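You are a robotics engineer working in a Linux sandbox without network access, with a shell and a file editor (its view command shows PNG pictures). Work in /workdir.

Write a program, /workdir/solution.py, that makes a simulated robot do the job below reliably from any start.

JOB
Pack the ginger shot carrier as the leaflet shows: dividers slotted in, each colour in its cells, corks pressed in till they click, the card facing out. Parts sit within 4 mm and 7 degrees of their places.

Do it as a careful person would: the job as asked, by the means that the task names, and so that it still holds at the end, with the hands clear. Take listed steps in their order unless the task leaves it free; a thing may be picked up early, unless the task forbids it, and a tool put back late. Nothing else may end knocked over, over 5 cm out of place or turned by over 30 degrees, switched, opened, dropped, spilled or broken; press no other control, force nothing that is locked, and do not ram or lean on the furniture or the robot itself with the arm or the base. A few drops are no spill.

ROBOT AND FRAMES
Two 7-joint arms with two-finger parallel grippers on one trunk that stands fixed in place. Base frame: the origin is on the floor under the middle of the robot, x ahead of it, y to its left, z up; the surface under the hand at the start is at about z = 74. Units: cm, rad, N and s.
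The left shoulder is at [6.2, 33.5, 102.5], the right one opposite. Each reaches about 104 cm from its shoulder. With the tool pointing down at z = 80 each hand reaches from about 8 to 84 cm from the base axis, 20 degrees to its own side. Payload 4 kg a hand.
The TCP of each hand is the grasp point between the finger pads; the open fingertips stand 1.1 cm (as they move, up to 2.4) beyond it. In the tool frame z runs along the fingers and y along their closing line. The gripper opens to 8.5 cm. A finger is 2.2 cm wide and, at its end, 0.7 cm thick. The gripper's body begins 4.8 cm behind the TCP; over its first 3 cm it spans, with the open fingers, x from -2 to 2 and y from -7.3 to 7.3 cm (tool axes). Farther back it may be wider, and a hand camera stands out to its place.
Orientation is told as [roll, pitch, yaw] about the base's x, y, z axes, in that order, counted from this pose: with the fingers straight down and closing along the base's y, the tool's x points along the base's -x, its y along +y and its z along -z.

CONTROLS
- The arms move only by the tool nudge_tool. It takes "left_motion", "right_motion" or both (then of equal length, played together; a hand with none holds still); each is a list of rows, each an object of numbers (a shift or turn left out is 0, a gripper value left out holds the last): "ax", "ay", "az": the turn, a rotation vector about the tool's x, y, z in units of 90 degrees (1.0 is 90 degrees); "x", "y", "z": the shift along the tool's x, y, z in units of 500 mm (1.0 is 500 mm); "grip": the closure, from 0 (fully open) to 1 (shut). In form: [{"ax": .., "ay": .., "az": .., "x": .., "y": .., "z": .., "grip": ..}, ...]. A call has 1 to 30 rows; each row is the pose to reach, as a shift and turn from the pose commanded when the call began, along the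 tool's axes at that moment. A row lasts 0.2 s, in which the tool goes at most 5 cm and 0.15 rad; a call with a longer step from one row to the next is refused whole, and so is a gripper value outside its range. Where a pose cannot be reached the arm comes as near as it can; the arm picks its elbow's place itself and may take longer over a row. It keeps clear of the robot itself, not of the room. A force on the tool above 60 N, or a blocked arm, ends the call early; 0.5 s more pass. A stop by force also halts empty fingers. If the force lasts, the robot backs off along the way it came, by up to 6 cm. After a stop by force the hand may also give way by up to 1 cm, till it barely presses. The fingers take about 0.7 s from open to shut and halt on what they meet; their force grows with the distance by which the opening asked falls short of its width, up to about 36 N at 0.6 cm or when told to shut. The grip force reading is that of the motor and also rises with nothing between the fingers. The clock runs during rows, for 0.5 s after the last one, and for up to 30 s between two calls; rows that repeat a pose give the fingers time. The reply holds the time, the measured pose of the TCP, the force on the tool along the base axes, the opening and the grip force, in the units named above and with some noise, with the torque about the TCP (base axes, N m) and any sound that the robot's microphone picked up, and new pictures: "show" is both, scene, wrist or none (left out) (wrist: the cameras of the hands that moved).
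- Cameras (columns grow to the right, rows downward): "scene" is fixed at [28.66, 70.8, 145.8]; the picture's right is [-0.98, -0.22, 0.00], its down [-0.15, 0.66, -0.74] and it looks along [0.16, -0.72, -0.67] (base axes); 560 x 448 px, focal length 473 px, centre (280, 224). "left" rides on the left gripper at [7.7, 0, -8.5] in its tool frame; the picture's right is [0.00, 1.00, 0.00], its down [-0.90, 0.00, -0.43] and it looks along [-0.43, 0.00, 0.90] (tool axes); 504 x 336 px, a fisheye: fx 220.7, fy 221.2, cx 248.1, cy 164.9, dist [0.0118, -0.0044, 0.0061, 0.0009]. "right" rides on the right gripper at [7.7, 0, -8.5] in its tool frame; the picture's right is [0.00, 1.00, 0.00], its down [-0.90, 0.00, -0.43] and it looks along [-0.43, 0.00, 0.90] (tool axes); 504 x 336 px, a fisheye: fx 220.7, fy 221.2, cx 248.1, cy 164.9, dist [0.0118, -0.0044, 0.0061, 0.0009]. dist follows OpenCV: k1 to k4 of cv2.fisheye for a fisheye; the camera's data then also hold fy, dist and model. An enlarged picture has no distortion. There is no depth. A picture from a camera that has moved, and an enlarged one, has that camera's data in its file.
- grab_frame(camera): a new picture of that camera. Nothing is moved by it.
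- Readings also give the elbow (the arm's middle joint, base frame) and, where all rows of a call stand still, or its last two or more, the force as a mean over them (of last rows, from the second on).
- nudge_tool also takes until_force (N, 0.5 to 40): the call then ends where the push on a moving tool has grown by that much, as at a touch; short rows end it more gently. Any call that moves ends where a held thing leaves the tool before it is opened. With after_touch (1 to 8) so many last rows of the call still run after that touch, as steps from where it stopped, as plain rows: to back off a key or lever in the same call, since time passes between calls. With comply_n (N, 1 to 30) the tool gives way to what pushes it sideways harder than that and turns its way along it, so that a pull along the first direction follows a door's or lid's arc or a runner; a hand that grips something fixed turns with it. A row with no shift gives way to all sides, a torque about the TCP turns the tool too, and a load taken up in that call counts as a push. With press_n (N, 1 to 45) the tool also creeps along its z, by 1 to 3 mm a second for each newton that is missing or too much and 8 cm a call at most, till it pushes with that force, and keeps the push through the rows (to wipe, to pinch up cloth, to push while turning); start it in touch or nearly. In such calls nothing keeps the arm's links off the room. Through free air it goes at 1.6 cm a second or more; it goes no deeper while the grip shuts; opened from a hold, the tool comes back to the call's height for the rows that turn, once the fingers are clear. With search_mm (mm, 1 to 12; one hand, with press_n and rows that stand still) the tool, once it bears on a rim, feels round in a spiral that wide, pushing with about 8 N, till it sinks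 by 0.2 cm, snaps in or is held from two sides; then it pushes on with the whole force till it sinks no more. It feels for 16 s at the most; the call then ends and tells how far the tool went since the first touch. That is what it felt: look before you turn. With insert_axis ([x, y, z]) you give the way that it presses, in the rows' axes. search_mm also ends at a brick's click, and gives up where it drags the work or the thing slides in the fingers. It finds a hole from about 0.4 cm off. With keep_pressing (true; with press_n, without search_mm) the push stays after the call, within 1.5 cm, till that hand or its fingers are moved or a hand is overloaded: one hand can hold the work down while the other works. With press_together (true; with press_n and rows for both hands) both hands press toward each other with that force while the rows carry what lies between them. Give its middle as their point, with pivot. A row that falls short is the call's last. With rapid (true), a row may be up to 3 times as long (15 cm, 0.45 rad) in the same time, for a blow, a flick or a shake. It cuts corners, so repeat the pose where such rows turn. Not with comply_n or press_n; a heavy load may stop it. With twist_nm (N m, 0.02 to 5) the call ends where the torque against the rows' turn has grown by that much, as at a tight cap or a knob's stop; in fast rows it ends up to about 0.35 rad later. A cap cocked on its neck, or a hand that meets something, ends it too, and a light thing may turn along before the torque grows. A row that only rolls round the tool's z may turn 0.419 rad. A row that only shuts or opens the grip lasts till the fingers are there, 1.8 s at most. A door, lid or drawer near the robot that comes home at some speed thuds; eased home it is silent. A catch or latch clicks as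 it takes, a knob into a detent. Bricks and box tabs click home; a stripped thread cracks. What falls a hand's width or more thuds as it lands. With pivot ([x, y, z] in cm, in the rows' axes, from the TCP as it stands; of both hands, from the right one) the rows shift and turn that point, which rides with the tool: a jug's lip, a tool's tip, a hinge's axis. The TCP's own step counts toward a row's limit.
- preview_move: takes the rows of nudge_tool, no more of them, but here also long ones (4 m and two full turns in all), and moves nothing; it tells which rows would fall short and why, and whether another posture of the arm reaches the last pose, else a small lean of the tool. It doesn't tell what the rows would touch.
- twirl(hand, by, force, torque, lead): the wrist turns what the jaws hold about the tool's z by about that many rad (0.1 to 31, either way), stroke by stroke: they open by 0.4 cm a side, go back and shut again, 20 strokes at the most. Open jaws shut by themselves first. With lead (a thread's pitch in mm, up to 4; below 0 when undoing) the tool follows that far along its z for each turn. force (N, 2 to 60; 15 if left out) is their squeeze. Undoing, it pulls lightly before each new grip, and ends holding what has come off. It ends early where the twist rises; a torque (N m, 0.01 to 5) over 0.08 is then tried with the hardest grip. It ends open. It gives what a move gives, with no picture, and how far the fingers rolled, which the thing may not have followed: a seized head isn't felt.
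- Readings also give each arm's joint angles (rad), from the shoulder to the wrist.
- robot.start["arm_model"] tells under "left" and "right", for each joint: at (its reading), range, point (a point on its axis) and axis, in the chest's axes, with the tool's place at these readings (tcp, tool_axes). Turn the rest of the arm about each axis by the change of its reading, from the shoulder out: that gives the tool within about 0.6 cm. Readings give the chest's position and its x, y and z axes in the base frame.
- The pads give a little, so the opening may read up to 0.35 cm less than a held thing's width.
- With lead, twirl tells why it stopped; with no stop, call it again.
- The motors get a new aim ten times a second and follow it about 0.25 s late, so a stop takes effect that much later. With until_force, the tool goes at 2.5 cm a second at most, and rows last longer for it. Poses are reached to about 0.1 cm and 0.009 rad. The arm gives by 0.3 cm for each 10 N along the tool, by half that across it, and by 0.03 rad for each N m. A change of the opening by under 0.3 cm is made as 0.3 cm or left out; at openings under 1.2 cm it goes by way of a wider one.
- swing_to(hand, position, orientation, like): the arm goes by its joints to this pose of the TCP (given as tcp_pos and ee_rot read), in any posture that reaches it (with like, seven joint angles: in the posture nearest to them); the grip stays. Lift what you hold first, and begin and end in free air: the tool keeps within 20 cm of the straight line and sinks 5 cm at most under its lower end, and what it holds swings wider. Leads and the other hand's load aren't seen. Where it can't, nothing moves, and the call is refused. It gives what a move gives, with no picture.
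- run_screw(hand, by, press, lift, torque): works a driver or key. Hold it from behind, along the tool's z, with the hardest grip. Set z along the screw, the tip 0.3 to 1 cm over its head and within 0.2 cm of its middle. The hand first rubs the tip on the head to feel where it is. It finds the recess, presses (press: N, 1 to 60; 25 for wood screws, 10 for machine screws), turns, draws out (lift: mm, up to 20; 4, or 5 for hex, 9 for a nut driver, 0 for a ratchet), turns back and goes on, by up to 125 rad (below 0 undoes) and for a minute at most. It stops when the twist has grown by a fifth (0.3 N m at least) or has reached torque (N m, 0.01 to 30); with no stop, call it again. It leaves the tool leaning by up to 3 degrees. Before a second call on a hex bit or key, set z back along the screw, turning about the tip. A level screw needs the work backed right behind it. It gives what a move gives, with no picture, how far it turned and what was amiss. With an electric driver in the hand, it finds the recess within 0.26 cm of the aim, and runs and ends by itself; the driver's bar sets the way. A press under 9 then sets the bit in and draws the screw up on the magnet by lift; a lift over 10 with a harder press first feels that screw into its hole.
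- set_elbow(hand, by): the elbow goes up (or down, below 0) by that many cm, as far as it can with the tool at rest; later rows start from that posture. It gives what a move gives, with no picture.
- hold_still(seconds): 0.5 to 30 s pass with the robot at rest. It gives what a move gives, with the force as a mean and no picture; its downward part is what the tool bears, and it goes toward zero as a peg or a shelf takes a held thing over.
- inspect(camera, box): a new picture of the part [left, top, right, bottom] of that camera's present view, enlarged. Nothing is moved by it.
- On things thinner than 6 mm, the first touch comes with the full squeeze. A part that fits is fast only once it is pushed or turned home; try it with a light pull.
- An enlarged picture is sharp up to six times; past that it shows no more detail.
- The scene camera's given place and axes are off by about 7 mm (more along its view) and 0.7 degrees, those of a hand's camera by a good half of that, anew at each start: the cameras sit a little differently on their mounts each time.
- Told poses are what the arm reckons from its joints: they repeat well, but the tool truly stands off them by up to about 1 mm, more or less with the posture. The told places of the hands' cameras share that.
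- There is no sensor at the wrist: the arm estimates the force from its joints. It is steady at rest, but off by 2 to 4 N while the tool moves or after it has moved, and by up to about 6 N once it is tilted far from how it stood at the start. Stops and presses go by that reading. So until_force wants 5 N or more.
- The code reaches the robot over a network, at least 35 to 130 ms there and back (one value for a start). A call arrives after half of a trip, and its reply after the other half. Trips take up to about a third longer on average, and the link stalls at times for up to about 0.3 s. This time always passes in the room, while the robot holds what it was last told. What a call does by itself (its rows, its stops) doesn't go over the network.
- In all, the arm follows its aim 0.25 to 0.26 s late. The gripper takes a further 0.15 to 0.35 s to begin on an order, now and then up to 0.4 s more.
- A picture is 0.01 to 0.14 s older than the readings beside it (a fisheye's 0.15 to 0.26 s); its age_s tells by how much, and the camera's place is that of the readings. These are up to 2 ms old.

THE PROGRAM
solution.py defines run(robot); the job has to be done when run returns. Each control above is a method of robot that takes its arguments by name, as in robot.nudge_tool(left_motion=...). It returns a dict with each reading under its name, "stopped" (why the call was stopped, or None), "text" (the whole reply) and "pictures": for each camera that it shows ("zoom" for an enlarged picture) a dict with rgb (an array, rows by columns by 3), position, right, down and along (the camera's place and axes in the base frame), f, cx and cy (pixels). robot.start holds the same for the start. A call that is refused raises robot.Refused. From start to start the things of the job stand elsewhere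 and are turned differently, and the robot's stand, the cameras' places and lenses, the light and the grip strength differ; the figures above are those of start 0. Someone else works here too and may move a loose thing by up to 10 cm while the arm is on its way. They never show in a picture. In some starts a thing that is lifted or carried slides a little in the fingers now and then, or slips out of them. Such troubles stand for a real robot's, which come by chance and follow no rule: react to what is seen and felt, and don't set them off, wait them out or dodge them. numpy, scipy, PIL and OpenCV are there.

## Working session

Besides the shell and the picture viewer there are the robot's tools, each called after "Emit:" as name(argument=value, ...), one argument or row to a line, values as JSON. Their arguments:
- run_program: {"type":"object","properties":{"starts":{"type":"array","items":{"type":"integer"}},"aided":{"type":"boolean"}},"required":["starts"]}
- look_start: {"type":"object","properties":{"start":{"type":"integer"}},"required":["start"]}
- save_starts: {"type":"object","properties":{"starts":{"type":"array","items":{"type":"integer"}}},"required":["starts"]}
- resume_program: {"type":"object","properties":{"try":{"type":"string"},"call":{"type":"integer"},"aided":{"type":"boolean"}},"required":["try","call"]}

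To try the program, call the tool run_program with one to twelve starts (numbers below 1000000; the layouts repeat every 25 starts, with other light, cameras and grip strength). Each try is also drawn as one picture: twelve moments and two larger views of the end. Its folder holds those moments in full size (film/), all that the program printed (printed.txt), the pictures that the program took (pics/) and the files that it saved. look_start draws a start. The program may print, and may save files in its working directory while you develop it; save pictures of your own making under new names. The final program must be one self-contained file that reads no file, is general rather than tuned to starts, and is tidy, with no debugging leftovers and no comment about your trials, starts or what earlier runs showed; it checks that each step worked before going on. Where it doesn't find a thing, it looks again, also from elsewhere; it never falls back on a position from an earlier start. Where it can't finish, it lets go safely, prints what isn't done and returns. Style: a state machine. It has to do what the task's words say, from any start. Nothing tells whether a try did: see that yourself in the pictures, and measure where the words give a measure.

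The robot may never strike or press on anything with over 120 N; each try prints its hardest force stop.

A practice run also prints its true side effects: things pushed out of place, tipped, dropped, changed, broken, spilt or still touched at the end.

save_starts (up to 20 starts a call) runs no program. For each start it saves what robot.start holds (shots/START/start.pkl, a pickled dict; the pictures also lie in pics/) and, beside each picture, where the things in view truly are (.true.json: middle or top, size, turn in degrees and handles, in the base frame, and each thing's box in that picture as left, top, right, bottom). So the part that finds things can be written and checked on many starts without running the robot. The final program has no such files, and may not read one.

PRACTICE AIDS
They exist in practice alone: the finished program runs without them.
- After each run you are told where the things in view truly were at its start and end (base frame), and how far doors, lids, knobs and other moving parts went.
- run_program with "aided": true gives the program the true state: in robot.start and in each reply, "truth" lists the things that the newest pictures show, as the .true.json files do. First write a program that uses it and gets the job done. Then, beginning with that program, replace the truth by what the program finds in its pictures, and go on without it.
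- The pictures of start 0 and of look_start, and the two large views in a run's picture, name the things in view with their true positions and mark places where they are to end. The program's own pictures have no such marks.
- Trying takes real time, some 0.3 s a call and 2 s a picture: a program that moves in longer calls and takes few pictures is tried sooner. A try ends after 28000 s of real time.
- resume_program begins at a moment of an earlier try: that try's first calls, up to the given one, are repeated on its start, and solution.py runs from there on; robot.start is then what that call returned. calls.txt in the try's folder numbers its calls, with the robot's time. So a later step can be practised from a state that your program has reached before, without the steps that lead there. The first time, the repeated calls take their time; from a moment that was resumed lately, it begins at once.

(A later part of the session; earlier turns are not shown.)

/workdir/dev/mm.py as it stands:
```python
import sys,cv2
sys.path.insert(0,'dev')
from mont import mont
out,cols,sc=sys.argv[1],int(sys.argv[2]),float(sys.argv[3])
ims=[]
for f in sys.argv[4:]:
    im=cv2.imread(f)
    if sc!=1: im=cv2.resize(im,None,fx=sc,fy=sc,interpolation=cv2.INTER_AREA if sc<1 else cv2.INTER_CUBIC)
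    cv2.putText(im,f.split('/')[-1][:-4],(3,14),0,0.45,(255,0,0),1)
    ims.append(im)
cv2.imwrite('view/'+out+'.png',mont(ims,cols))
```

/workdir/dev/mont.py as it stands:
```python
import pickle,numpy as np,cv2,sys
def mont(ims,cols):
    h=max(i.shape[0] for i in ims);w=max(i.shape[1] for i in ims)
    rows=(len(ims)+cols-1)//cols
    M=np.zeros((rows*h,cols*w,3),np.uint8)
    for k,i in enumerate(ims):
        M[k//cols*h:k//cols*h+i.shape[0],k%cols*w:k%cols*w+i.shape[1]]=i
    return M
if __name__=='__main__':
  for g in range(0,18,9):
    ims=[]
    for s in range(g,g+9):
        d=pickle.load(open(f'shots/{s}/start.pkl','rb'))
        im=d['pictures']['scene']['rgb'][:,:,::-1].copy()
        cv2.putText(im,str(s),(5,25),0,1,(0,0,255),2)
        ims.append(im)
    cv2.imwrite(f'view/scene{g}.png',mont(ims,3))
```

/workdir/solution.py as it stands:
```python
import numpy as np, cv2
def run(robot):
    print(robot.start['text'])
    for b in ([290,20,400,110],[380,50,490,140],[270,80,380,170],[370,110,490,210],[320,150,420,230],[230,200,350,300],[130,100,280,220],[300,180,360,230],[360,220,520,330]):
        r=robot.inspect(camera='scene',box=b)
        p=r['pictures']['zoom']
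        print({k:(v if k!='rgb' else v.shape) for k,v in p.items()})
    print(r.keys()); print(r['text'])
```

View /workdir/view/a.png

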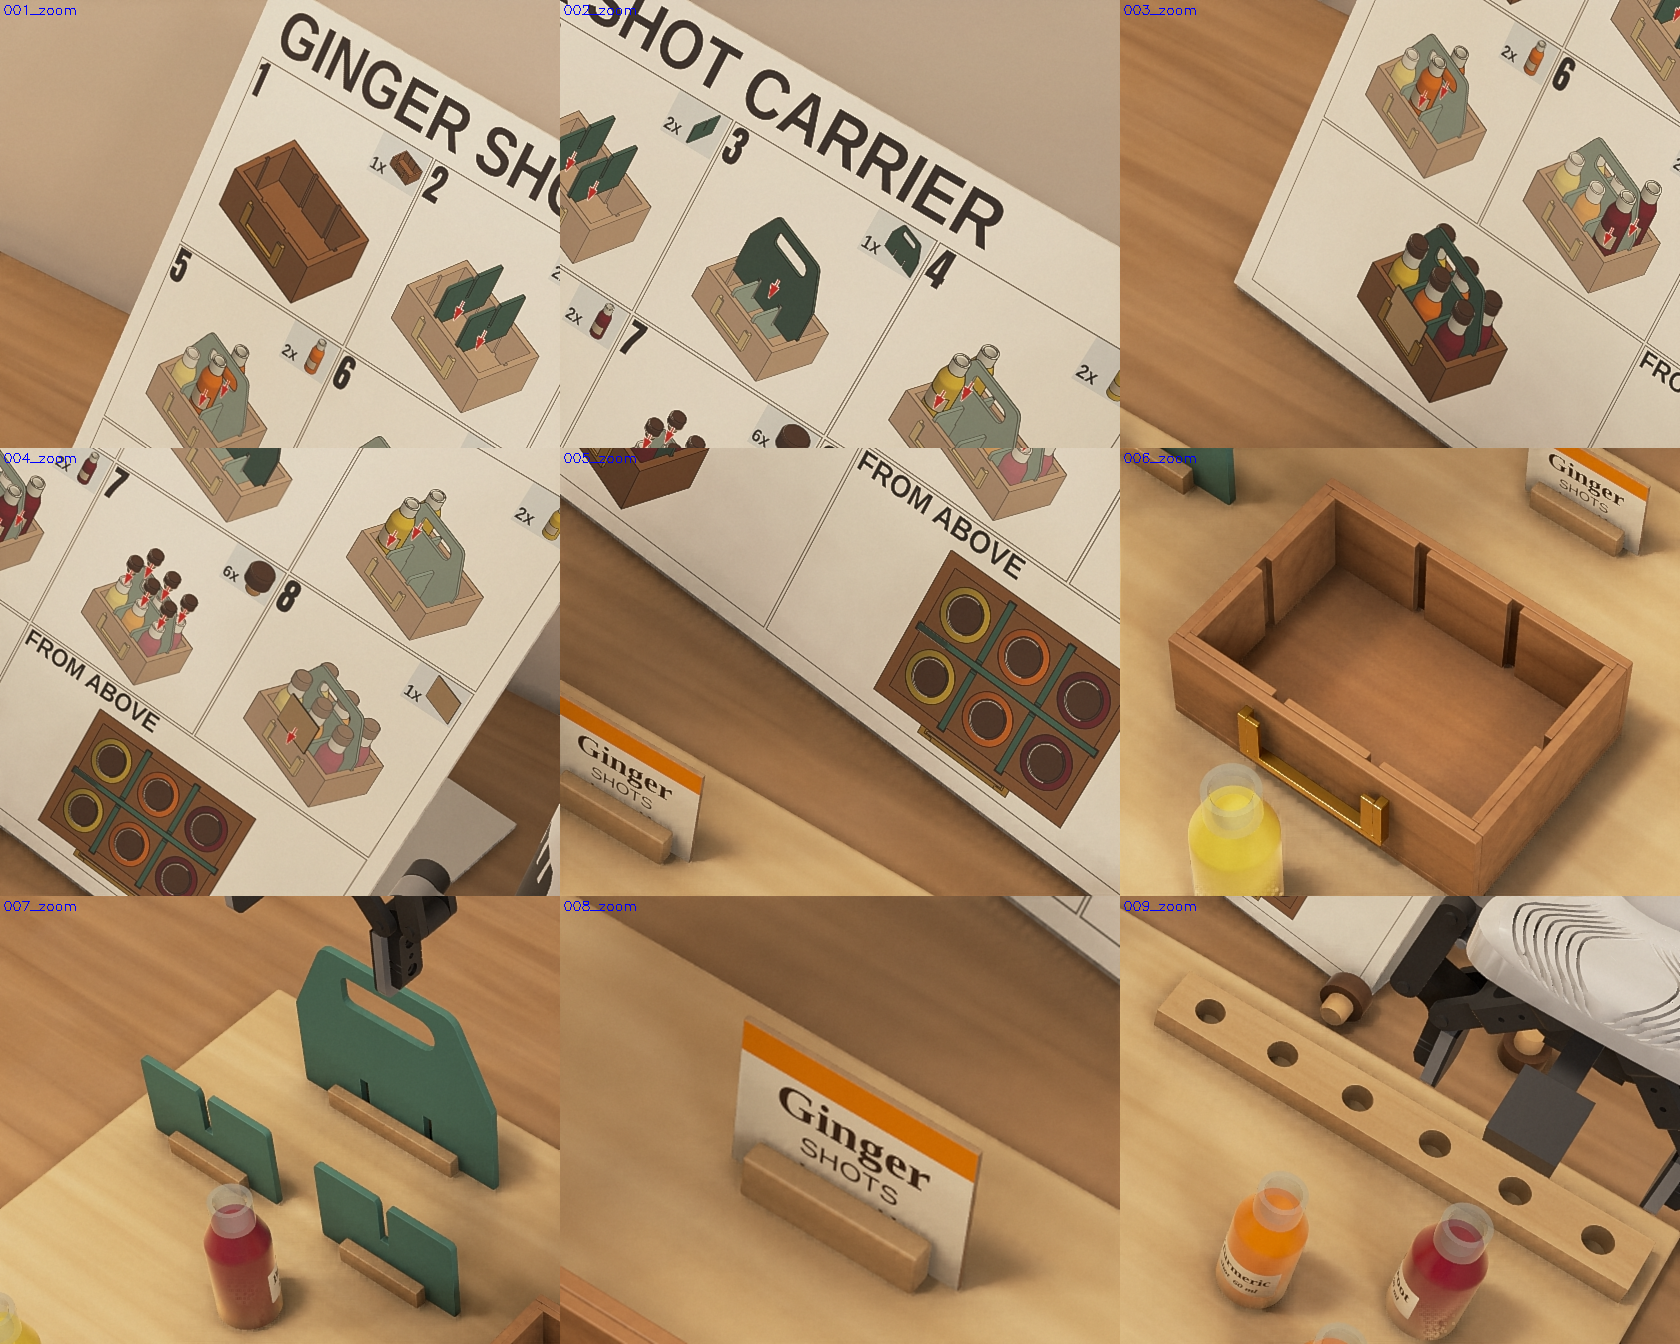

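```bash
cd /workdir; cat > dev/base0.py <<'E'
import numpy as np, cv2, pickle, time
from scipy.spatial.transform import Rotation as Rot
R0=np.diag([-1.,1.,-1.])
def rpy(r=0,p=0,y=0): return Rot.from_euler('xyz',[r,p,y]).as_matrix()@R0
class B:
    def __init__(s,robot):
        s.r=robot; s.last=dict(robot.start); s.log=[]
    def upd(s,r):
        for k,v in r.items():
            if k!='pictures': s.last[k]=v
        return r
    def pose(s,h):
        return np.array(s.last[h+'_tcp_pos']),rpy(*s.last[h+'_ee_rot'])
    def rows(s,h,p,R,grip=None,v=4.5,w=.14):
        p0,Ra=s.pose(h); d=Ra.T@(np.array(p,float)-p0); rv=Rot.from_matrix(Ra.T@R).as_rotvec()
        n=max(1,int(np.ceil(max(np.linalg.norm(d)/v,np.linalg.norm(rv)/w))))
        out=[]
        for i in range(1,n+1):
            a=i/n
            row=dict(zip(('x','y','z','ax','ay','az'),map(float,list(d*a/50)+list(rv*a/(np.pi/2)))))
            if grip is not None: row['grip']=grip
            out.append(row)
        return out
    def go(s,h,p,R,grip=None,v=4.5,fine=False,**k):
        r=s.upd(s.r.nudge_tool(**{h+'_motion':s.rows(h,p,R,grip,v)},**k))
        pp,RR=s.pose(h)
        print(h,'go',np.round(p,2),'err',np.round(pp-p,2),np.round(Rot.from_matrix(RR@R.T).as_rotvec(),3),'F',s.last[h+'_wrist_force'],'q',s.last[h+'_joint angles'],r['stopped'],'t',s.last['clock'])
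        if fine: return s.go(h,p,R,grip,v)
        return r
    def grip(s,h,g):
        r=s.upd(s.r.nudge_tool(**{h+'_motion':[{'grip':g}]}))
        print(h,'grip',g,s.last[h+'_opening'],s.last[h+'_finger_force'],s.last['clock']); return r
    def snap(s,cam,box=None,tag=''):
        t=time.time()
        r=s.r.inspect(camera=cam,box=[int(b) for b in box]) if box is not None else s.r.grab_frame(camera=cam)
        p=r['pictures']['zoom' if box is not None else cam]
        s.log.append(dict(pic=p,cam=cam,box=box,tag=tag,state={k:v for k,v in s.last.items() if k not in('pictures','text','arm_model')},truth=r.get('truth')))
        print('snap',cam,box,p['rgb'].shape,round(time.time()-t,2))
        return p
    def proj(s,cam,P):
        if cam=='scene':
            c=s.r.start['pictures']['scene']; v=np.array([c['right'],c['down'],c['along']])@(np.array(P)-c['position'])
            return np.array([c['cx'],c['cy']])+c['f']*v[:2]/v[2]
        c=s.r.start['pictures'][cam]; p,R=s.pose(cam)
        t=R.T@(np.array(P)-p)-np.array([7.7,0,-8.5]); v=np.array([[0,1,0],[-.903,0,-.43],[-.43,0,.903]])@t
        th=np.arctan2(np.hypot(*v[:2]),v[2])
        return np.array([c['cx'],c['cy']])+c['f']*th*v[:2]/np.hypot(*v[:2])
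    def zoom(s,cam,P,half,tag=''):
        u=s.proj(cam,P); W,H=(560,448) if cam=='scene' else (504,336)
        hw,hh=half,half*H/W
        x=np.clip(u[0],hw,W-hw); y=np.clip(u[1],hh,H-hh)
        return s.snap(cam,[x-hw,y-hh,x+hw,y+hh],tag)
    def save(s,n='log.pkl'): pickle.dump(s.log,open(n,'wb'))
E
cat dev/base0.py > solution.py; cat >> solution.py <<'E'
def run(robot):
    b=B(robot)
    r=b.go('left',[50,1,95],rpy(),fine=True); print(r['text'])
    b.snap('left')
    b.snap('left',[0,0,504,336])
    b.snap('left',[100,0,400,200])
    b.zoom('left',[42,1,78],110)
    for P in ([37,4,79],[37,-2,79],[47,4,79],[47,-2,79],[42,9,79],[42,-7,79]): b.zoom('left',P,42)
    b.go('left',[48,1,95],rpy(0,0,np.pi/2),fine=True)
    b.snap('left'); b.zoom('left',[42,1,78],110)
    b.go('left',[40,1,95],rpy(0,0,np.pi),fine=True)
    b.snap('left'); b.zoom('left',[42,1,78],110)
    b.go('left',[40,1,95],rpy(0,0,np.pi/2))
    b.go('left',[32,1,92],rpy(0,0,0),fine=True)
    b.snap('left'); b.zoom('left',[42,1,78],110);b.zoom('left',[36,1,78],60)
    b.save()
E
```

```text
(no output)
```

Emit:
run_program(
  starts=[0],
  aided=true,
)

```text
start 0: the program ran to its end; ended at 17 s after 26 calls; force stops 0; side effects: none; picture: runs/005_start0/film.png
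truly, at the start (base frame, cm): short divider middle [48.0, 34.0, 78.1], turned -90.0 degrees; short divider middle [48.0, 20.0, 78.1], turned -90.0 degrees; handle divider middle [57.0, 27.0, 81.2], turned -90.0 degrees; ginger shot bottle middle [40.4, -27.6, 79.6], turned -174.0 degrees; ginger shot bottle middle [38.2, 38.0, 79.6], turned 78.0 degrees; turmeric shot bottle middle [50.1, -32.3, 79.6], turned -113.0 degrees; turmeric shot bottle middle [51.3, -20.8, 79.6], turned -69.0 degrees; beetroot shot bottle middle [27.5, 22.3, 79.6], turned -174.0 degrees; beetroot shot bottle middle [34.3, -26.0, 79.6], turned -96.0 degrees; label card middle [57.5, 1.0, 77.6], turned -90.0 degrees; cork stopper middle [49.9, -37.6, 76.3], turned -4.0 degrees; cork stopper middle [63.1, -24.8, 75.3], turned 133.0 degrees; cork stopper middle [69.0, -33.0, 75.3], turned 80.0 degrees; cork stopper middle [25.4, -22.6, 76.3], turned 11.0 degrees; cork stopper middle [36.4, -42.1, 75.4], turned -170.0 degrees; cork stopper middle [66.2, -19.8, 75.3], turned -43.0 degrees
truly, at the end (base frame, cm): short divider middle [48.0, 34.0, 78.1], turned -90.0 degrees; short divider middle [48.0, 20.0, 78.1], turned -90.0 degrees; handle divider middle [57.0, 27.0, 81.2], turned -90.0 degrees; ginger shot bottle middle [40.4, -27.6, 79.6], turned -174.0 degrees; ginger shot bottle middle [38.2, 38.0, 79.6], turned 78.0 degrees; turmeric shot bottle middle [50.1, -32.3, 79.6], turned -113.0 degrees; turmeric shot bottle middle [51.3, -20.8, 79.6], turned -69.0 degrees; beetroot shot bottle middle [27.5, 22.3, 79.6], turned -174.0 degrees; beetroot shot bottle middle [34.3, -26.0, 79.6], turned -96.0 degrees; label card middle [57.5, 1.0, 77.6], turned -90.0 degrees; cork stopper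 middle [49.9, -37.6, 76.3], turned -4.0 degrees; cork stopper middle [63.1, -24.8, 75.3], turned 133.0 degrees; cork stopper middle [69.0, -33.0, 75.3], turned 80.0 degrees; cork stopper middle [25.4, -22.6, 76.3], turned 11.0 degrees; cork stopper middle [36.4, -42.1, 75.4], turned -170.0 degrees; cork stopper middle [66.2, -19.8, 75.3], turned -43.0 degrees
t64(177.36270723492277), np.float64(0.0), np.float64(261.36270723492277), np.float64(56.0)] (504, 504, 3) 0.51
snap left [np.float64(232.39566169054314), np.float64(81.45790551507626), np.float64(316.39566169054314), np.float64(137.45790551507628)] (504, 504, 3) 0.52
snap left [np.float64(179.12695411855444), np.float64(81.5952095283579), np.float64(263.1269541185544), np.float64(137.59520952835788)] (504, 504, 3) 0.55
snap left [np.float64(277.5326266923586), np.float64(40.06425910135002), np.float64(361.5326266923586), np.float64(96.06425910135002)] (504, 504, 3) 0.5
snap left [np.float64(133.78689680184766), np.float64(40.42480048856996), np.float64(217.78689680184766), np.float64(96.42480048856996)] (504, 504, 3) 0.47
left go [48  1 95] err [ 0.03 -0.01 -0.04] [-0.003 -0.004  0.007] F [-0.7, 1.0, -0.7] q [0.66, 0.59, 0.021, 1.356, -0.012, 1.19, 0.925] None t 5.9
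left go [48  1 95] err [ 0.   -0.02 -0.06] [-0.003 -0.003 -0.002] F [-0.7, 0.8, -0.5] q [0.66, 0.59, 0.017, 1.356, -0.01, 1.19, 0.934] None t 6.7
snap left None (336, 504, 3) 0.67
snap left [np.float64(187.6711569590787), np.float64(59.418881159329985), np.float64(407.6711569590787), np.float64(206.08554782599663)] (504, 504, 3) 0.58
left go [40  1 95] err [-0.05 -0.01  0.08] [-0.001  0.004  0.   ] F [-0.5, 2.4, -0.8] q [1.012, 0.469, 0.391, 1.59, -0.197, 1.121, -0.572] None t 9.7
left go [40  1 95] err [ 0.03  0.04 -0.04] [-0.    -0.001 -0.002] F [-0.7, 2.5, -0.5] q [1.014, 0.471, 0.393, 1.593, -0.192, 1.114, -0.574] None t 10.6
snap left None (336, 504, 3) 0.77
snap left [np.float64(138.4142133148377), np.float64(42.4756148678707), np.float64(358.4142133148377), np.float64(189.14228153453735)] (504, 504, 3) 0.54
left go [40  1 95] err [ 0.04 -0.02  0.03] [ 0.     0.002 -0.001] F [-0.6, 2.6, 1.3] q [0.761, 0.461, 0.016, 1.578, -0.009, 1.105, 0.829] None t 13.6
left go [32  1 92] err [-0.01  0.08 -0.06] [ 0.002 -0.004  0.   ] F [-1.0, 0.7, 1.4] q [0.613, 0.417, -0.379, 1.81, 0.19, 0.949, 2.07] None t 16.6
left go [32  1 92] err [ 0.01 -0.03  0.08] [ 0.002 -0.004  0.001] F [-1.0, 1.5, 1.3] q [0.613, 0.417, -0.379, 1.803, 0.188, 0.956, 2.068] None t 17.3
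snap left None (336, 504, 3) 0.69
snap left [np.float64(138.03617913180634), np.float64(139.62097348719902), np.float64(358.0361791318063), np.float64(286.28764015386565)] (504, 504, 3) 0.61
snap left [np.float64(188.0810538696962), np.float64(131.75150202419712), np.float64(308.08105386969623), np.float64(211.75150202419712)] (504, 504, 3) 0.58
```

```bash
cd /workdir; d=$(ls -d runs/* | tail -1); ls $d $d/pics; cat $d/printed.txt; cat $d/calls.txt | head -5;  python3 dev/mm.py a 4 1 $d/pics/0[0-9][1-9]*.png $d/pics/010*.png
```

```text
runs/005_start0:
calls.txt
film
film.png
log.pkl
pics
printed.txt
solution.py

runs/005_start0/pics:
000_left.json
000_left.png
000_right.json
000_right.png
000_scene.json
000_scene.png
003_left.json
003_left.png
004_zoom.json
004_zoom.png
005_zoom.json
005_zoom.png
006_zoom.json
006_zoom.png
007_zoom.json
007_zoom.png
008_zoom.json
008_zoom.png
009_zoom.json
009_zoom.png
010_zoom.json
010_zoom.png
011_zoom.json
011_zoom.png
012_zoom.json
012_zoom.png
016_left.json
016_left.png
017_zoom.json
017_zoom.png
020_left.json
020_left.png
021_zoom.json
021_zoom.png
026_left.json
026_left.png
027_zoom.json
027_zoom.png
028_zoom.json
028_zoom.png
left go [50  1 95] err [-0.04 -0.01  0.02] [ 0.002  0.003 -0.002] F [-0.6, 1.6, 0.6] q [0.433, 0.663, -0.358, 1.269, 0.229, 1.251, 2.349] None t 1.8
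left go [50  1 95] err [-0.03  0.    0.03] [ 0.002  0.003 -0.002] F [-0.8, 1.8, 0.0] q [0.433, 0.663, -0.358, 1.269, 0.229, 1.251, 2.349] None t 2.5
clock: 2.5
left_tcp_pos: [49.97, 1.0, 95.03]
left_ee_rot: [0.002, 0.003, -0.002]
left_wrist_force: [-0.8, 1.8, 0.0]
left_moment: [-0.36, -0.04, 0.03]
left_opening: 8.51
left_finger_force: 0.1
left_joint angles: [0.433, 0.663, -0.358, 1.269, 0.229, 1.251, 2.349]
left_elbow: [29.6, 22.73, 135.81]
right_tcp_pos: [46.51, -28.15, 103.25]
right_ee_rot: [0.0, 0.0, 0.0]
right_wrist_force: [-0.1, 0.4, 0.1]
right_moment: [-0.04, -0.07, 0.03]
right_opening: 8.51
right_finger_force: 0.1
right_joint angles: [-0.716, 0.66, -1.459, 1.578, 0.656, 1.496, 2.37]
right_elbow: [24.39, -50.4, 136.09]
left joints allow a turn about the tool's z of: [1.222, -6.109]
chest position: [0.0, -0.0, 102.46]
chest axes: [[1.0, 0.0, 0.0], [0.0, 1.0, 0.0], [0.0, 0.0, 1.0]]
snap left None (336, 504, 3) 0.71
snap left [0, 0, 504, 336] (504, 504, 3) 0.59
snap left [100, 0, 400, 200] (504, 504, 3) 0.67
snap left [np.float64(137.65269633249798), np.float64(0.0), np.float64(357.65269633249795), np.float64(146.66666666666666)] (504, 504, 3) 0.56
snap left [np.float64(233.74314329125406), np.float64(0.0), np.float64(317.74314329125406), np.float64(56.0)] (504, 504, 3) 0.54
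snap left [np.float64(177.36270723492277), np.float64(0.0), np.float64(261.36270723492277), np.float64(56.0)] (504, 504, 3) 0.51
snap left [np.float64(232.39566169054314), np.float64(81.45790551507626), np.float64(316.39566169054314), np.float64(137.45790551507628)] (504, 504, 3) 0.52
snap left [np.float64(179.12695411855444), np.float64(81.5952095283579), np.float64(263.1269541185544), np.float64(137.59520952835788)] (504, 504, 3) 0.55
snap left [np.float64(277.5326266923586), np.float64(40.06425910135002), np.float64(361.5326266923586), np.float64(96.06425910135002)] (504, 504, 3) 0.5
snap left [np.float64(133.78689680184766), np.float64(40.42480048856996), np.float64(217.78689680184766), np.float64(96.42480048856996)] (504, 504, 3) 0.47
left go [48  1 95] err [ 0.03 -0.01 -0.04] [-0.003 -0.004  0.007] F [-0.7, 1.0, -0.7] q [0.66, 0.59, 0.021, 1.356, -0.012, 1.19, 0.925] None t 5.9
left go [48  1 95] err [ 0.   -0.02 -0.06] [-0.003 -0.003 -0.002] F [-0.7, 0.8, -0.5] q [0.66, 0.59, 0.017, 1.356, -0.01, 1.19, 0.934] None t 6.7
snap left None (336, 504, 3) 0.67
snap left [np.float64(187.6711569590787), np.float64(59.418881159329985), np.float64(407.6711569590787), np.float64(206.08554782599663)] (504, 504, 3) 0.58
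left go [40  1 95] err [-0.05 -0.01  0.08] [-0.001  0.004  0.   ] F [-0.5, 2.4, -0.8] q [1.012, 0.469, 0.391, 1.59, -0.197, 1.121, -0.572] None t 9.7
left go [40  1 95] err [ 0.03  0.04 -0.04] [-0.    -0.001 -0.002] F [-0.7, 2.5, -0.5] q [1.014, 0.471, 0.393, 1.593, -0.192, 1.114, -0.574] None t 10.6
snap left None (336, 504, 3) 0.77
snap left [np.float64(138.4142133148377), np.float64(42.4756148678707), np.float64(358.4142133148377), np.float64(189.14228153453735)] (504, 504, 3) 0.54
left go [40  1 95] err [ 0.04 -0.02  0.03] [ 0.     0.002 -0.001] F [-0.6, 2.6, 1.3] q [0.761, 0.461, 0.016, 1.578, -0.009, 1.105, 0.829] None t 13.6
left go [32  1 92] err [-0.01  0.08 -0.06] [ 0.002 -0.004  0.   ] F [-1.0, 0.7, 1.4] q [0.613, 0.417, -0.379, 1.81, 0.19, 0.949, 2.07] None t 16.6
left go [32  1 92] err [ 0.01 -0.03  0.08] [ 0.002 -0.004  0.001] F [-1.0, 1.5, 1.3] q [0.613, 0.417, -0.379, 1.803, 0.188, 0.956, 2.068] None t 17.3
snap left None (336, 504, 3) 0.69
snap left [np.float64(138.03617913180634), np.float64(139.62097348719902), np.float64(358.0361791318063), np.float64(286.28764015386565)] (504, 504, 3) 0.61
snap left [np.float64(188.0810538696962), np.float64(131.75150202419712), np.float64(308.08105386969623), np.float64(211.75150202419712)] (504, 504, 3) 0.58
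1 1.8 s nudge_tool
2 2.5 s nudge_tool
3 2.5 s grab_frame
4 2.6 s inspect
5 2.6 s inspect
```

```bash
cd /workdir; d=runs/005_start0/pics; python3 dev/mm.py a 3 1 $d/003_left.png $d/004_zoom.png $d/006_zoom.png $d/009_zoom.png $d/017_zoom.png $d/021_zoom.png $d/026_left.png $d/027_zoom.png $d/028_zoom.png; cat $d/004_zoom.json; echo; cat $d/003_left.json; echo; cat $d/009_zoom.json
```

```text
{"position": [42.21, 1.03, 103.52], "right": [0.0029, 1.0, 0.0017], "down": [0.9042, -0.0034, 0.427], "along": [0.427, 0.0003, -0.9042], "f": 117.5, "cx": 251.8, "cy": 251.8, "age_s": 0.225}
{"position": [42.21, 1.03, 103.52], "right": [0.0029, 1.0, 0.0017], "down": [0.9042, -0.0034, 0.427], "along": [0.427, 0.0003, -0.9042], "f": 220.7, "cx": 248.1, "cy": 164.9, "fy": 221.2, "dist": [0.0118, -0.0044, 0.0061, 0.0009], "model": "fisheye", "age_s": 0.241}
{"position": [42.21, 1.03, 103.52], "right": [0.0029, 1.0, 0.0017], "down": [0.9042, -0.0034, 0.427], "along": [0.427, 0.0003, -0.9042], "f": 1227.9, "cx": 94.0, "cy": 582.4, "age_s": 0.251}
```

View /workdir/view/a.png

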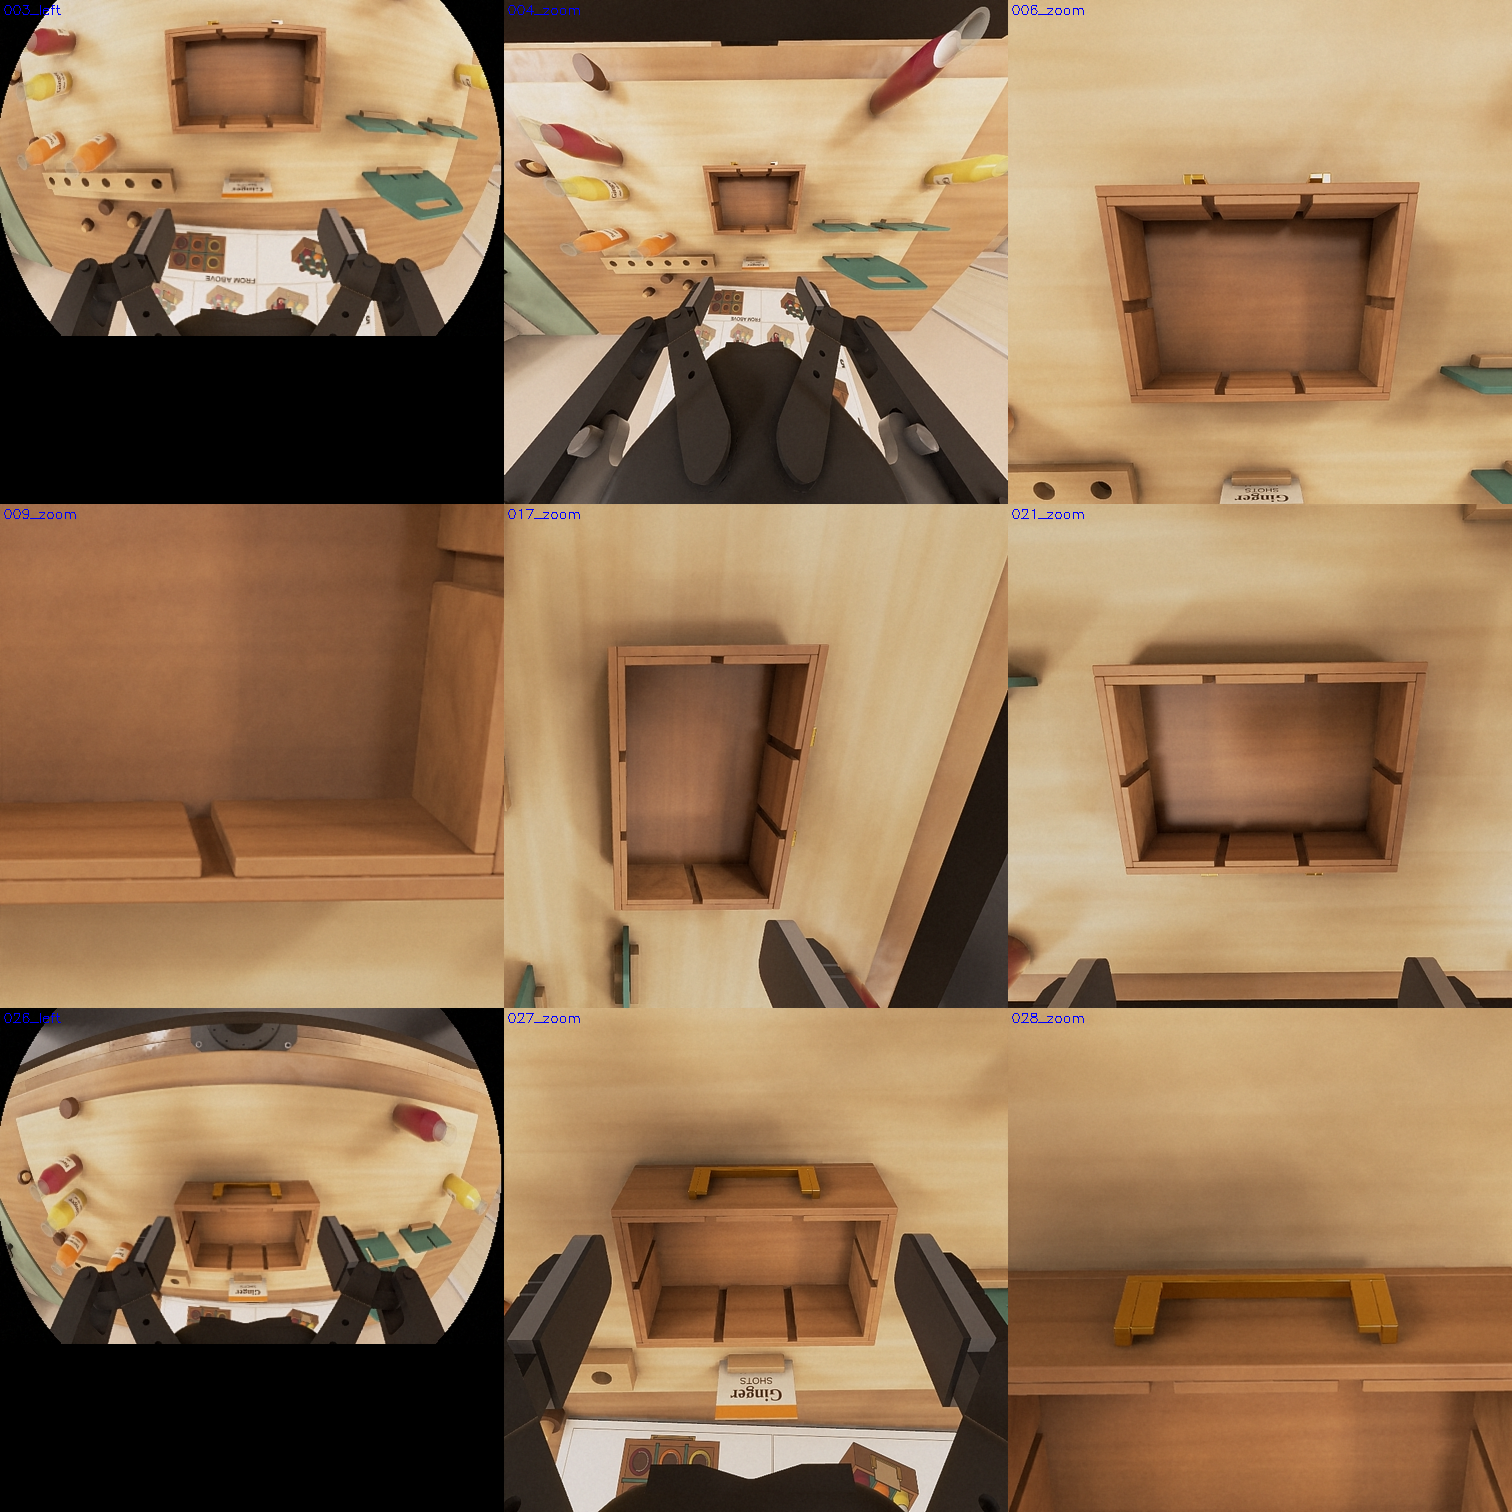

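```bash
cd /workdir; cat > dev/geo.py <<'E'
import numpy as np, json, cv2
def load(f):
    d=json.load(open(f[:-4]+'.json')); d={k:(np.array(v) if isinstance(v,list) else v) for k,v in d.items()}
    d['rgb']=cv2.imread(f)[:,:,::-1].copy(); return d
def ray(c,u):
    v=c['along']+(u[0]-c['cx'])/c['f']*c['right']+(u[1]-c['cy'])/c['f']*c['down']; return v/np.linalg.norm(v)
def plane(c,u,z,ax=2):
    v=ray(c,u); return c['position']+v*(z-c['position'][ax])/v[ax]
def tri(obs):
    A=np.zeros((3,3));b=np.zeros(3)
    for c,u in obs:
        v=ray(c,u);M=np.eye(3)-np.outer(v,v);A+=M;b+=M@c['position']
    return np.linalg.solve(A,b)
def proj(c,P):
    v=(np.array(P)-c['position'])@np.array([c['right'],c['down'],c['along']]).T
    return np.array([c['cx'],c['cy']])+c['f']*v[...,:2]/v[...,2:]
E
python3 -c "
import sys;sys.path.insert(0,'dev')
from geo import *
np.set_printoptions(precision=2,suppress=True)
d='runs/005_start0/pics/'
a,b,c,e=[load(d+n+'_zoom.png') for n in('006','017','021','027')]
# outer top corners: (-x,-y),(-x,+y),(+x,+y),(+x,-y)
A=[(1095-1008,185),(1419-1008,182),(1389-1008,400),(1131-1008,403)]
Bb=[(829-504,645-504),(779-504,909-504),(614-504,910-504),(609-504,647-504)]
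C=[(1397-1008,871-504),(1127-1008,873-504),(1092-1008,666-504),(1427-1008,662-504)]
E=[(612-504,1210-1008),(897-504,1207-1008),(877-504,1345-1008),(635-504,1347-1008)]
for i in range(4): print(tri([(a,A[i]),(b,Bb[i]),(c,C[i]),(e,E[i])]),tri([(a,A[i]),(e,E[i])]))
for u in [(1114-1008,207),(1400-1008,204),(1375-1008,387),(1143-1008,390),(1201-1008,206),(1214-1008,206),(1300-1008,205),(1313-1008,205),(1201-1008,197),(1183-1008,175),(1206-1008,175),(1311-1008,174),(1330-1008,173)]: print(u,plane(a,u,80.0))
"

```

```text
[37.5  -7.06 81.23] [37.71 -7.37 80.63]
[37.38  9.01 81.12] [37.58  9.1  80.47]
[48.54  9.17 81.1 ] [49.12  9.35 80.37]
[48.59 -7.03 81.26] [49.23 -7.46 80.48]
(106, 207) [38.54 -6.87 80.  ]
(392, 204) [38.45  8.39 80.  ]
(367, 387) [48.36  8.32 80.  ]
(135, 390) [48.5  -6.74 80.  ]
(193, 206) [38.51 -2.22 80.  ]
(206, 206) [38.51 -1.53 80.  ]
(292, 205) [38.48  3.06 80.  ]
(305, 205) [38.48  3.76 80.  ]
(193, 197) [38.11 -2.19 80.  ]
(175, 175) [37.16 -3.06 80.  ]
(198, 175) [37.16 -1.86 80.  ]
(303, 174) [37.14  3.58 80.  ]
(322, 173) [37.1   4.56 80.  ]
```

```bash
cd /workdir; sed -i "s/        print('snap'.*//; s/        print(h,'go',\(.*\))$/        print(h,'go',\1,file=LOG,flush=True)/" dev/base0.py; sed -i "s/^R0=/LOG=open('log.txt','w')\nR0=/" dev/base0.py; cat dev/base0.py > solution.py; cat >> solution.py <<'E'
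def lookat(P,d,yaw,tilt=0,roll=0):
    # tool pose with camera looking at P from distance d
    R=Rot.from_euler('z',yaw).as_matrix()@Rot.from_euler('xy',[roll,tilt]).as_matrix()@R0
    c=np.array(P)-d*R@np.array([-.3,0,.954])
    return c-R@np.array([7.7,0,-8.5]),R
def run(robot):
    b=B(robot); C=[43,1,80.5]
    b.go('right',[40,-38,100],rpy())
    for yaw,tilt,roll,d in ((0,.3,0,22),(0,-.2,0,26),(0,0,.4,24),(0,0,-.4,24),(.8,.1,0,22),(1.57,0,0,23),(1.57,.4,0,22),(2.3,0,0,22),(3.1,0.2,0,22),(3.1,-.2,0,25),(3.9,0.2,0,22),(3,0,0,32),(1.5,0,0,32),(0,0,0,32)):
        p,R=lookat(C,d,yaw,tilt,roll)
        b.go('left',p,R); b.zoom('left',C,110*24/d,'crate')
    for g in (0,.5,.72,1):
        b.grip('left',g); b.snap('left',[140,170,360,336],'fing')
    b.grip('left',0)
    # right hand seen by left
    b.go('left',[45,18,105],rpy(-.8,0,0))
    b.go('left',*lookat([45,-15,112],35,0,0.3,-1.3))
    b.go('right',[45,-15,100],rpy())
    b.zoom('left',[45,-15,112],140,'hand')
    b.go('right',[45,-15,100],rpy(0,0,-np.pi/2))
    b.zoom('left',[45,-15,112],140,'hand');b.zoom('left',[45,-15,103],75,'hand')
    b.grip('right',1);b.zoom('left',[45,-15,103],75,'hand')
    b.go('right',[45,-15,100],rpy(0,0,-np.pi))
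    b.zoom('left',[45,-15,112],140,'hand');b.zoom('left',[45,-15,103],75,'hand')
    b.save()
E
```

```text
(no output)
```

Emit:
run_program(
  starts=[0],
)

```text
start 0: the program ran to its end; ended at 49 s after 50 calls; force stops 0; side effects: none; picture: runs/006_start0/film.png
truly, at the start (base frame, cm): short divider middle [48.0, 34.0, 78.1], turned -90.0 degrees; short divider middle [48.0, 20.0, 78.1], turned -90.0 degrees; handle divider middle [57.0, 27.0, 81.2], turned -90.0 degrees; ginger shot bottle middle [40.4, -27.6, 79.6], turned -174.0 degrees; ginger shot bottle middle [38.2, 38.0, 79.6], turned 78.0 degrees; turmeric shot bottle middle [50.1, -32.3, 79.6], turned -113.0 degrees; turmeric shot bottle middle [51.3, -20.8, 79.6], turned -69.0 degrees; beetroot shot bottle middle [27.5, 22.3, 79.6], turned -174.0 degrees; beetroot shot bottle middle [34.3, -26.0, 79.6], turned -96.0 degrees; label card middle [57.5, 1.0, 77.6], turned -90.0 degrees; cork stopper middle [49.9, -37.6, 76.3], turned -4.0 degrees; cork stopper middle [63.1, -24.8, 75.3], turned 133.0 degrees; cork stopper middle [69.0, -33.0, 75.3], turned 80.0 degrees; cork stopper middle [25.4, -22.6, 76.3], turned 11.0 degrees; cork stopper middle [36.4, -42.1, 75.4], turned -170.0 degrees; cork stopper middle [66.2, -19.8, 75.3], turned -43.0 degrees
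truly, at the end (base frame, cm): short divider middle [48.0, 34.0, 78.1], turned -90.0 degrees; short divider middle [48.0, 20.0, 78.1], turned -90.0 degrees; handle divider middle [57.0, 27.0, 81.2], turned -90.0 degrees; ginger shot bottle middle [40.4, -27.6, 79.6], turned -174.0 degrees; ginger shot bottle middle [38.2, 38.0, 79.6], turned 78.0 degrees; turmeric shot bottle middle [50.1, -32.3, 79.6], turned -113.0 degrees; turmeric shot bottle middle [51.3, -20.8, 79.6], turned -69.0 degrees; beetroot shot bottle middle [27.5, 22.3, 79.6], turned -174.0 degrees; beetroot shot bottle middle [34.3, -26.0, 79.6], turned -96.0 degrees; label card middle [57.5, 1.0, 77.6], turned -90.0 degrees; cork stopper middle [49.9, -37.6, 76.3], turned -4.0 degrees; cork stopper middle [63.1, -24.8, 75.3], turned 133.0 degrees; cork stopper middle [69.0, -33.0, 75.3], turned 80.0 degrees; cork stopper middle [25.4, -22.6, 76.3], turned 11.0 degrees; cork stopper middle [36.4, -42.1, 75.4], turned -170.0 degrees; cork stopper middle [66.2, -19.8, 75.3], turned -43.0 degrees
left grip 0 8.51 0.1 28.1
left grip 0.5 4.24 0.0 30.0
left grip 0.72 2.36 0.1 31.2
left grip 1 0.0 28.8 32.4
left grip 0 8.51 0.0 34.0
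right grip 1 0.0 29.1 45.6
```

```bash
cd /workdir; d=$(ls -d runs/* | tail -1); cut -c1-170 $d/log.txt | tail -12;  python3 dev/mm.py a 3 1 $(ls $d/pics/*zoom.png | tail -9)
```

```text
left go [42.27  1.82 92.99] err [ 0.02 -0.    0.05] [-0.005 -0.005  0.002] F [-0.4, 0.6, 0.1] q [0.904, 0.506, 0.298, 1.59, -0.164, 1.063, 0.278] None t 14.3
left go [39.44  1.15 92.52] err [-0.03  0.02  0.02] [0.002 0.003 0.   ] F [-1.1, 2.0, 1.5] q [1.251, 0.426, 0.552, 1.812, -0.122, 0.813, -0.639] None t 16.1
left go [45.85  0.88 95.58] err [-0.04 -0.09  0.02] [ 0.003  0.004 -0.006] F [-1.0, 3.3, 0.8] q [0.75, 0.682, 0.264, 1.199, -0.257, 1.468, -0.429] None t 17.5
left go [40.42 -1.45 92.52] err [ 0.    0.01 -0.02] [-0.004 -0.003  0.001] F [-1.2, 1.6, -1.0] q [1.271, 0.578, 0.572, 1.573, -0.117, 1.058, -1.48] None t 19.6
left go [ 44.88   0.73 102.53] err [ 0.03 -0.03  0.02] [-0.003 -0.004 -0.001] F [-2.6, 1.5, -0.7] q [0.866, 0.489, 0.295, 1.292, -0.14, 1.377, -0.435] None t 21.6
left go [ 42.87  -0.9  102.53] err [ 0.05  0.09 -0.03] [ 0.004 -0.     0.001] F [-0.8, 1.5, 1.3] q [0.717, 0.48, -0.037, 1.295, 0.019, 1.37, 0.887] None t 24.4
left go [ 41.1    1.   102.53] err [-0.04 -0.13  0.03] [-0.002  0.003  0.004] F [-0.3, 1.9, 0.2] q [0.508, 0.445, -0.36, 1.382, 0.152, 1.344, 2.269] None t 27.3
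left go [ 45  18 105] err [-0.02 -0.06  0.03] [ 0.001 -0.003 -0.006] F [0.1, 2.0, 0.3] q [-0.993, 0.648, -1.293, 1.775, -0.195, 1.002, 3.061] None t 37.0
left go [ 44.29   8.98 119.19] err [0.11 0.08 0.01] [0.003 0.002 0.002] F [0.6, 2.1, 1.4] q [-0.951, 0.937, -1.63, 1.714, -0.328, 0.897, 2.665] None t 38.7
right go [ 45 -15 100] err [0.   0.04 0.  ] [-0.002  0.     0.   ] F [-0.2, 0.5, 1.1] q [-0.323, 0.665, -1.302, 1.581, 0.648, 1.4, 2.098] None t 40.6
right go [ 45 -15 100] err [-0.01 -0.1   0.  ] [ 0.005  0.005 -0.001] F [-0.3, 0.2, 0.2] q [-0.166, 0.469, -0.883, 1.587, 0.367, 1.264, 0.794] None t 43.6
right go [ 45 -15 100] err [0.01 0.07 0.  ] [-0.    -0.002 -0.   ] F [0.3, -0.2, 0.6] q [0.08, 0.375, -0.496, 1.597, 0.188, 1.215, -0.613] None t 48.6
```

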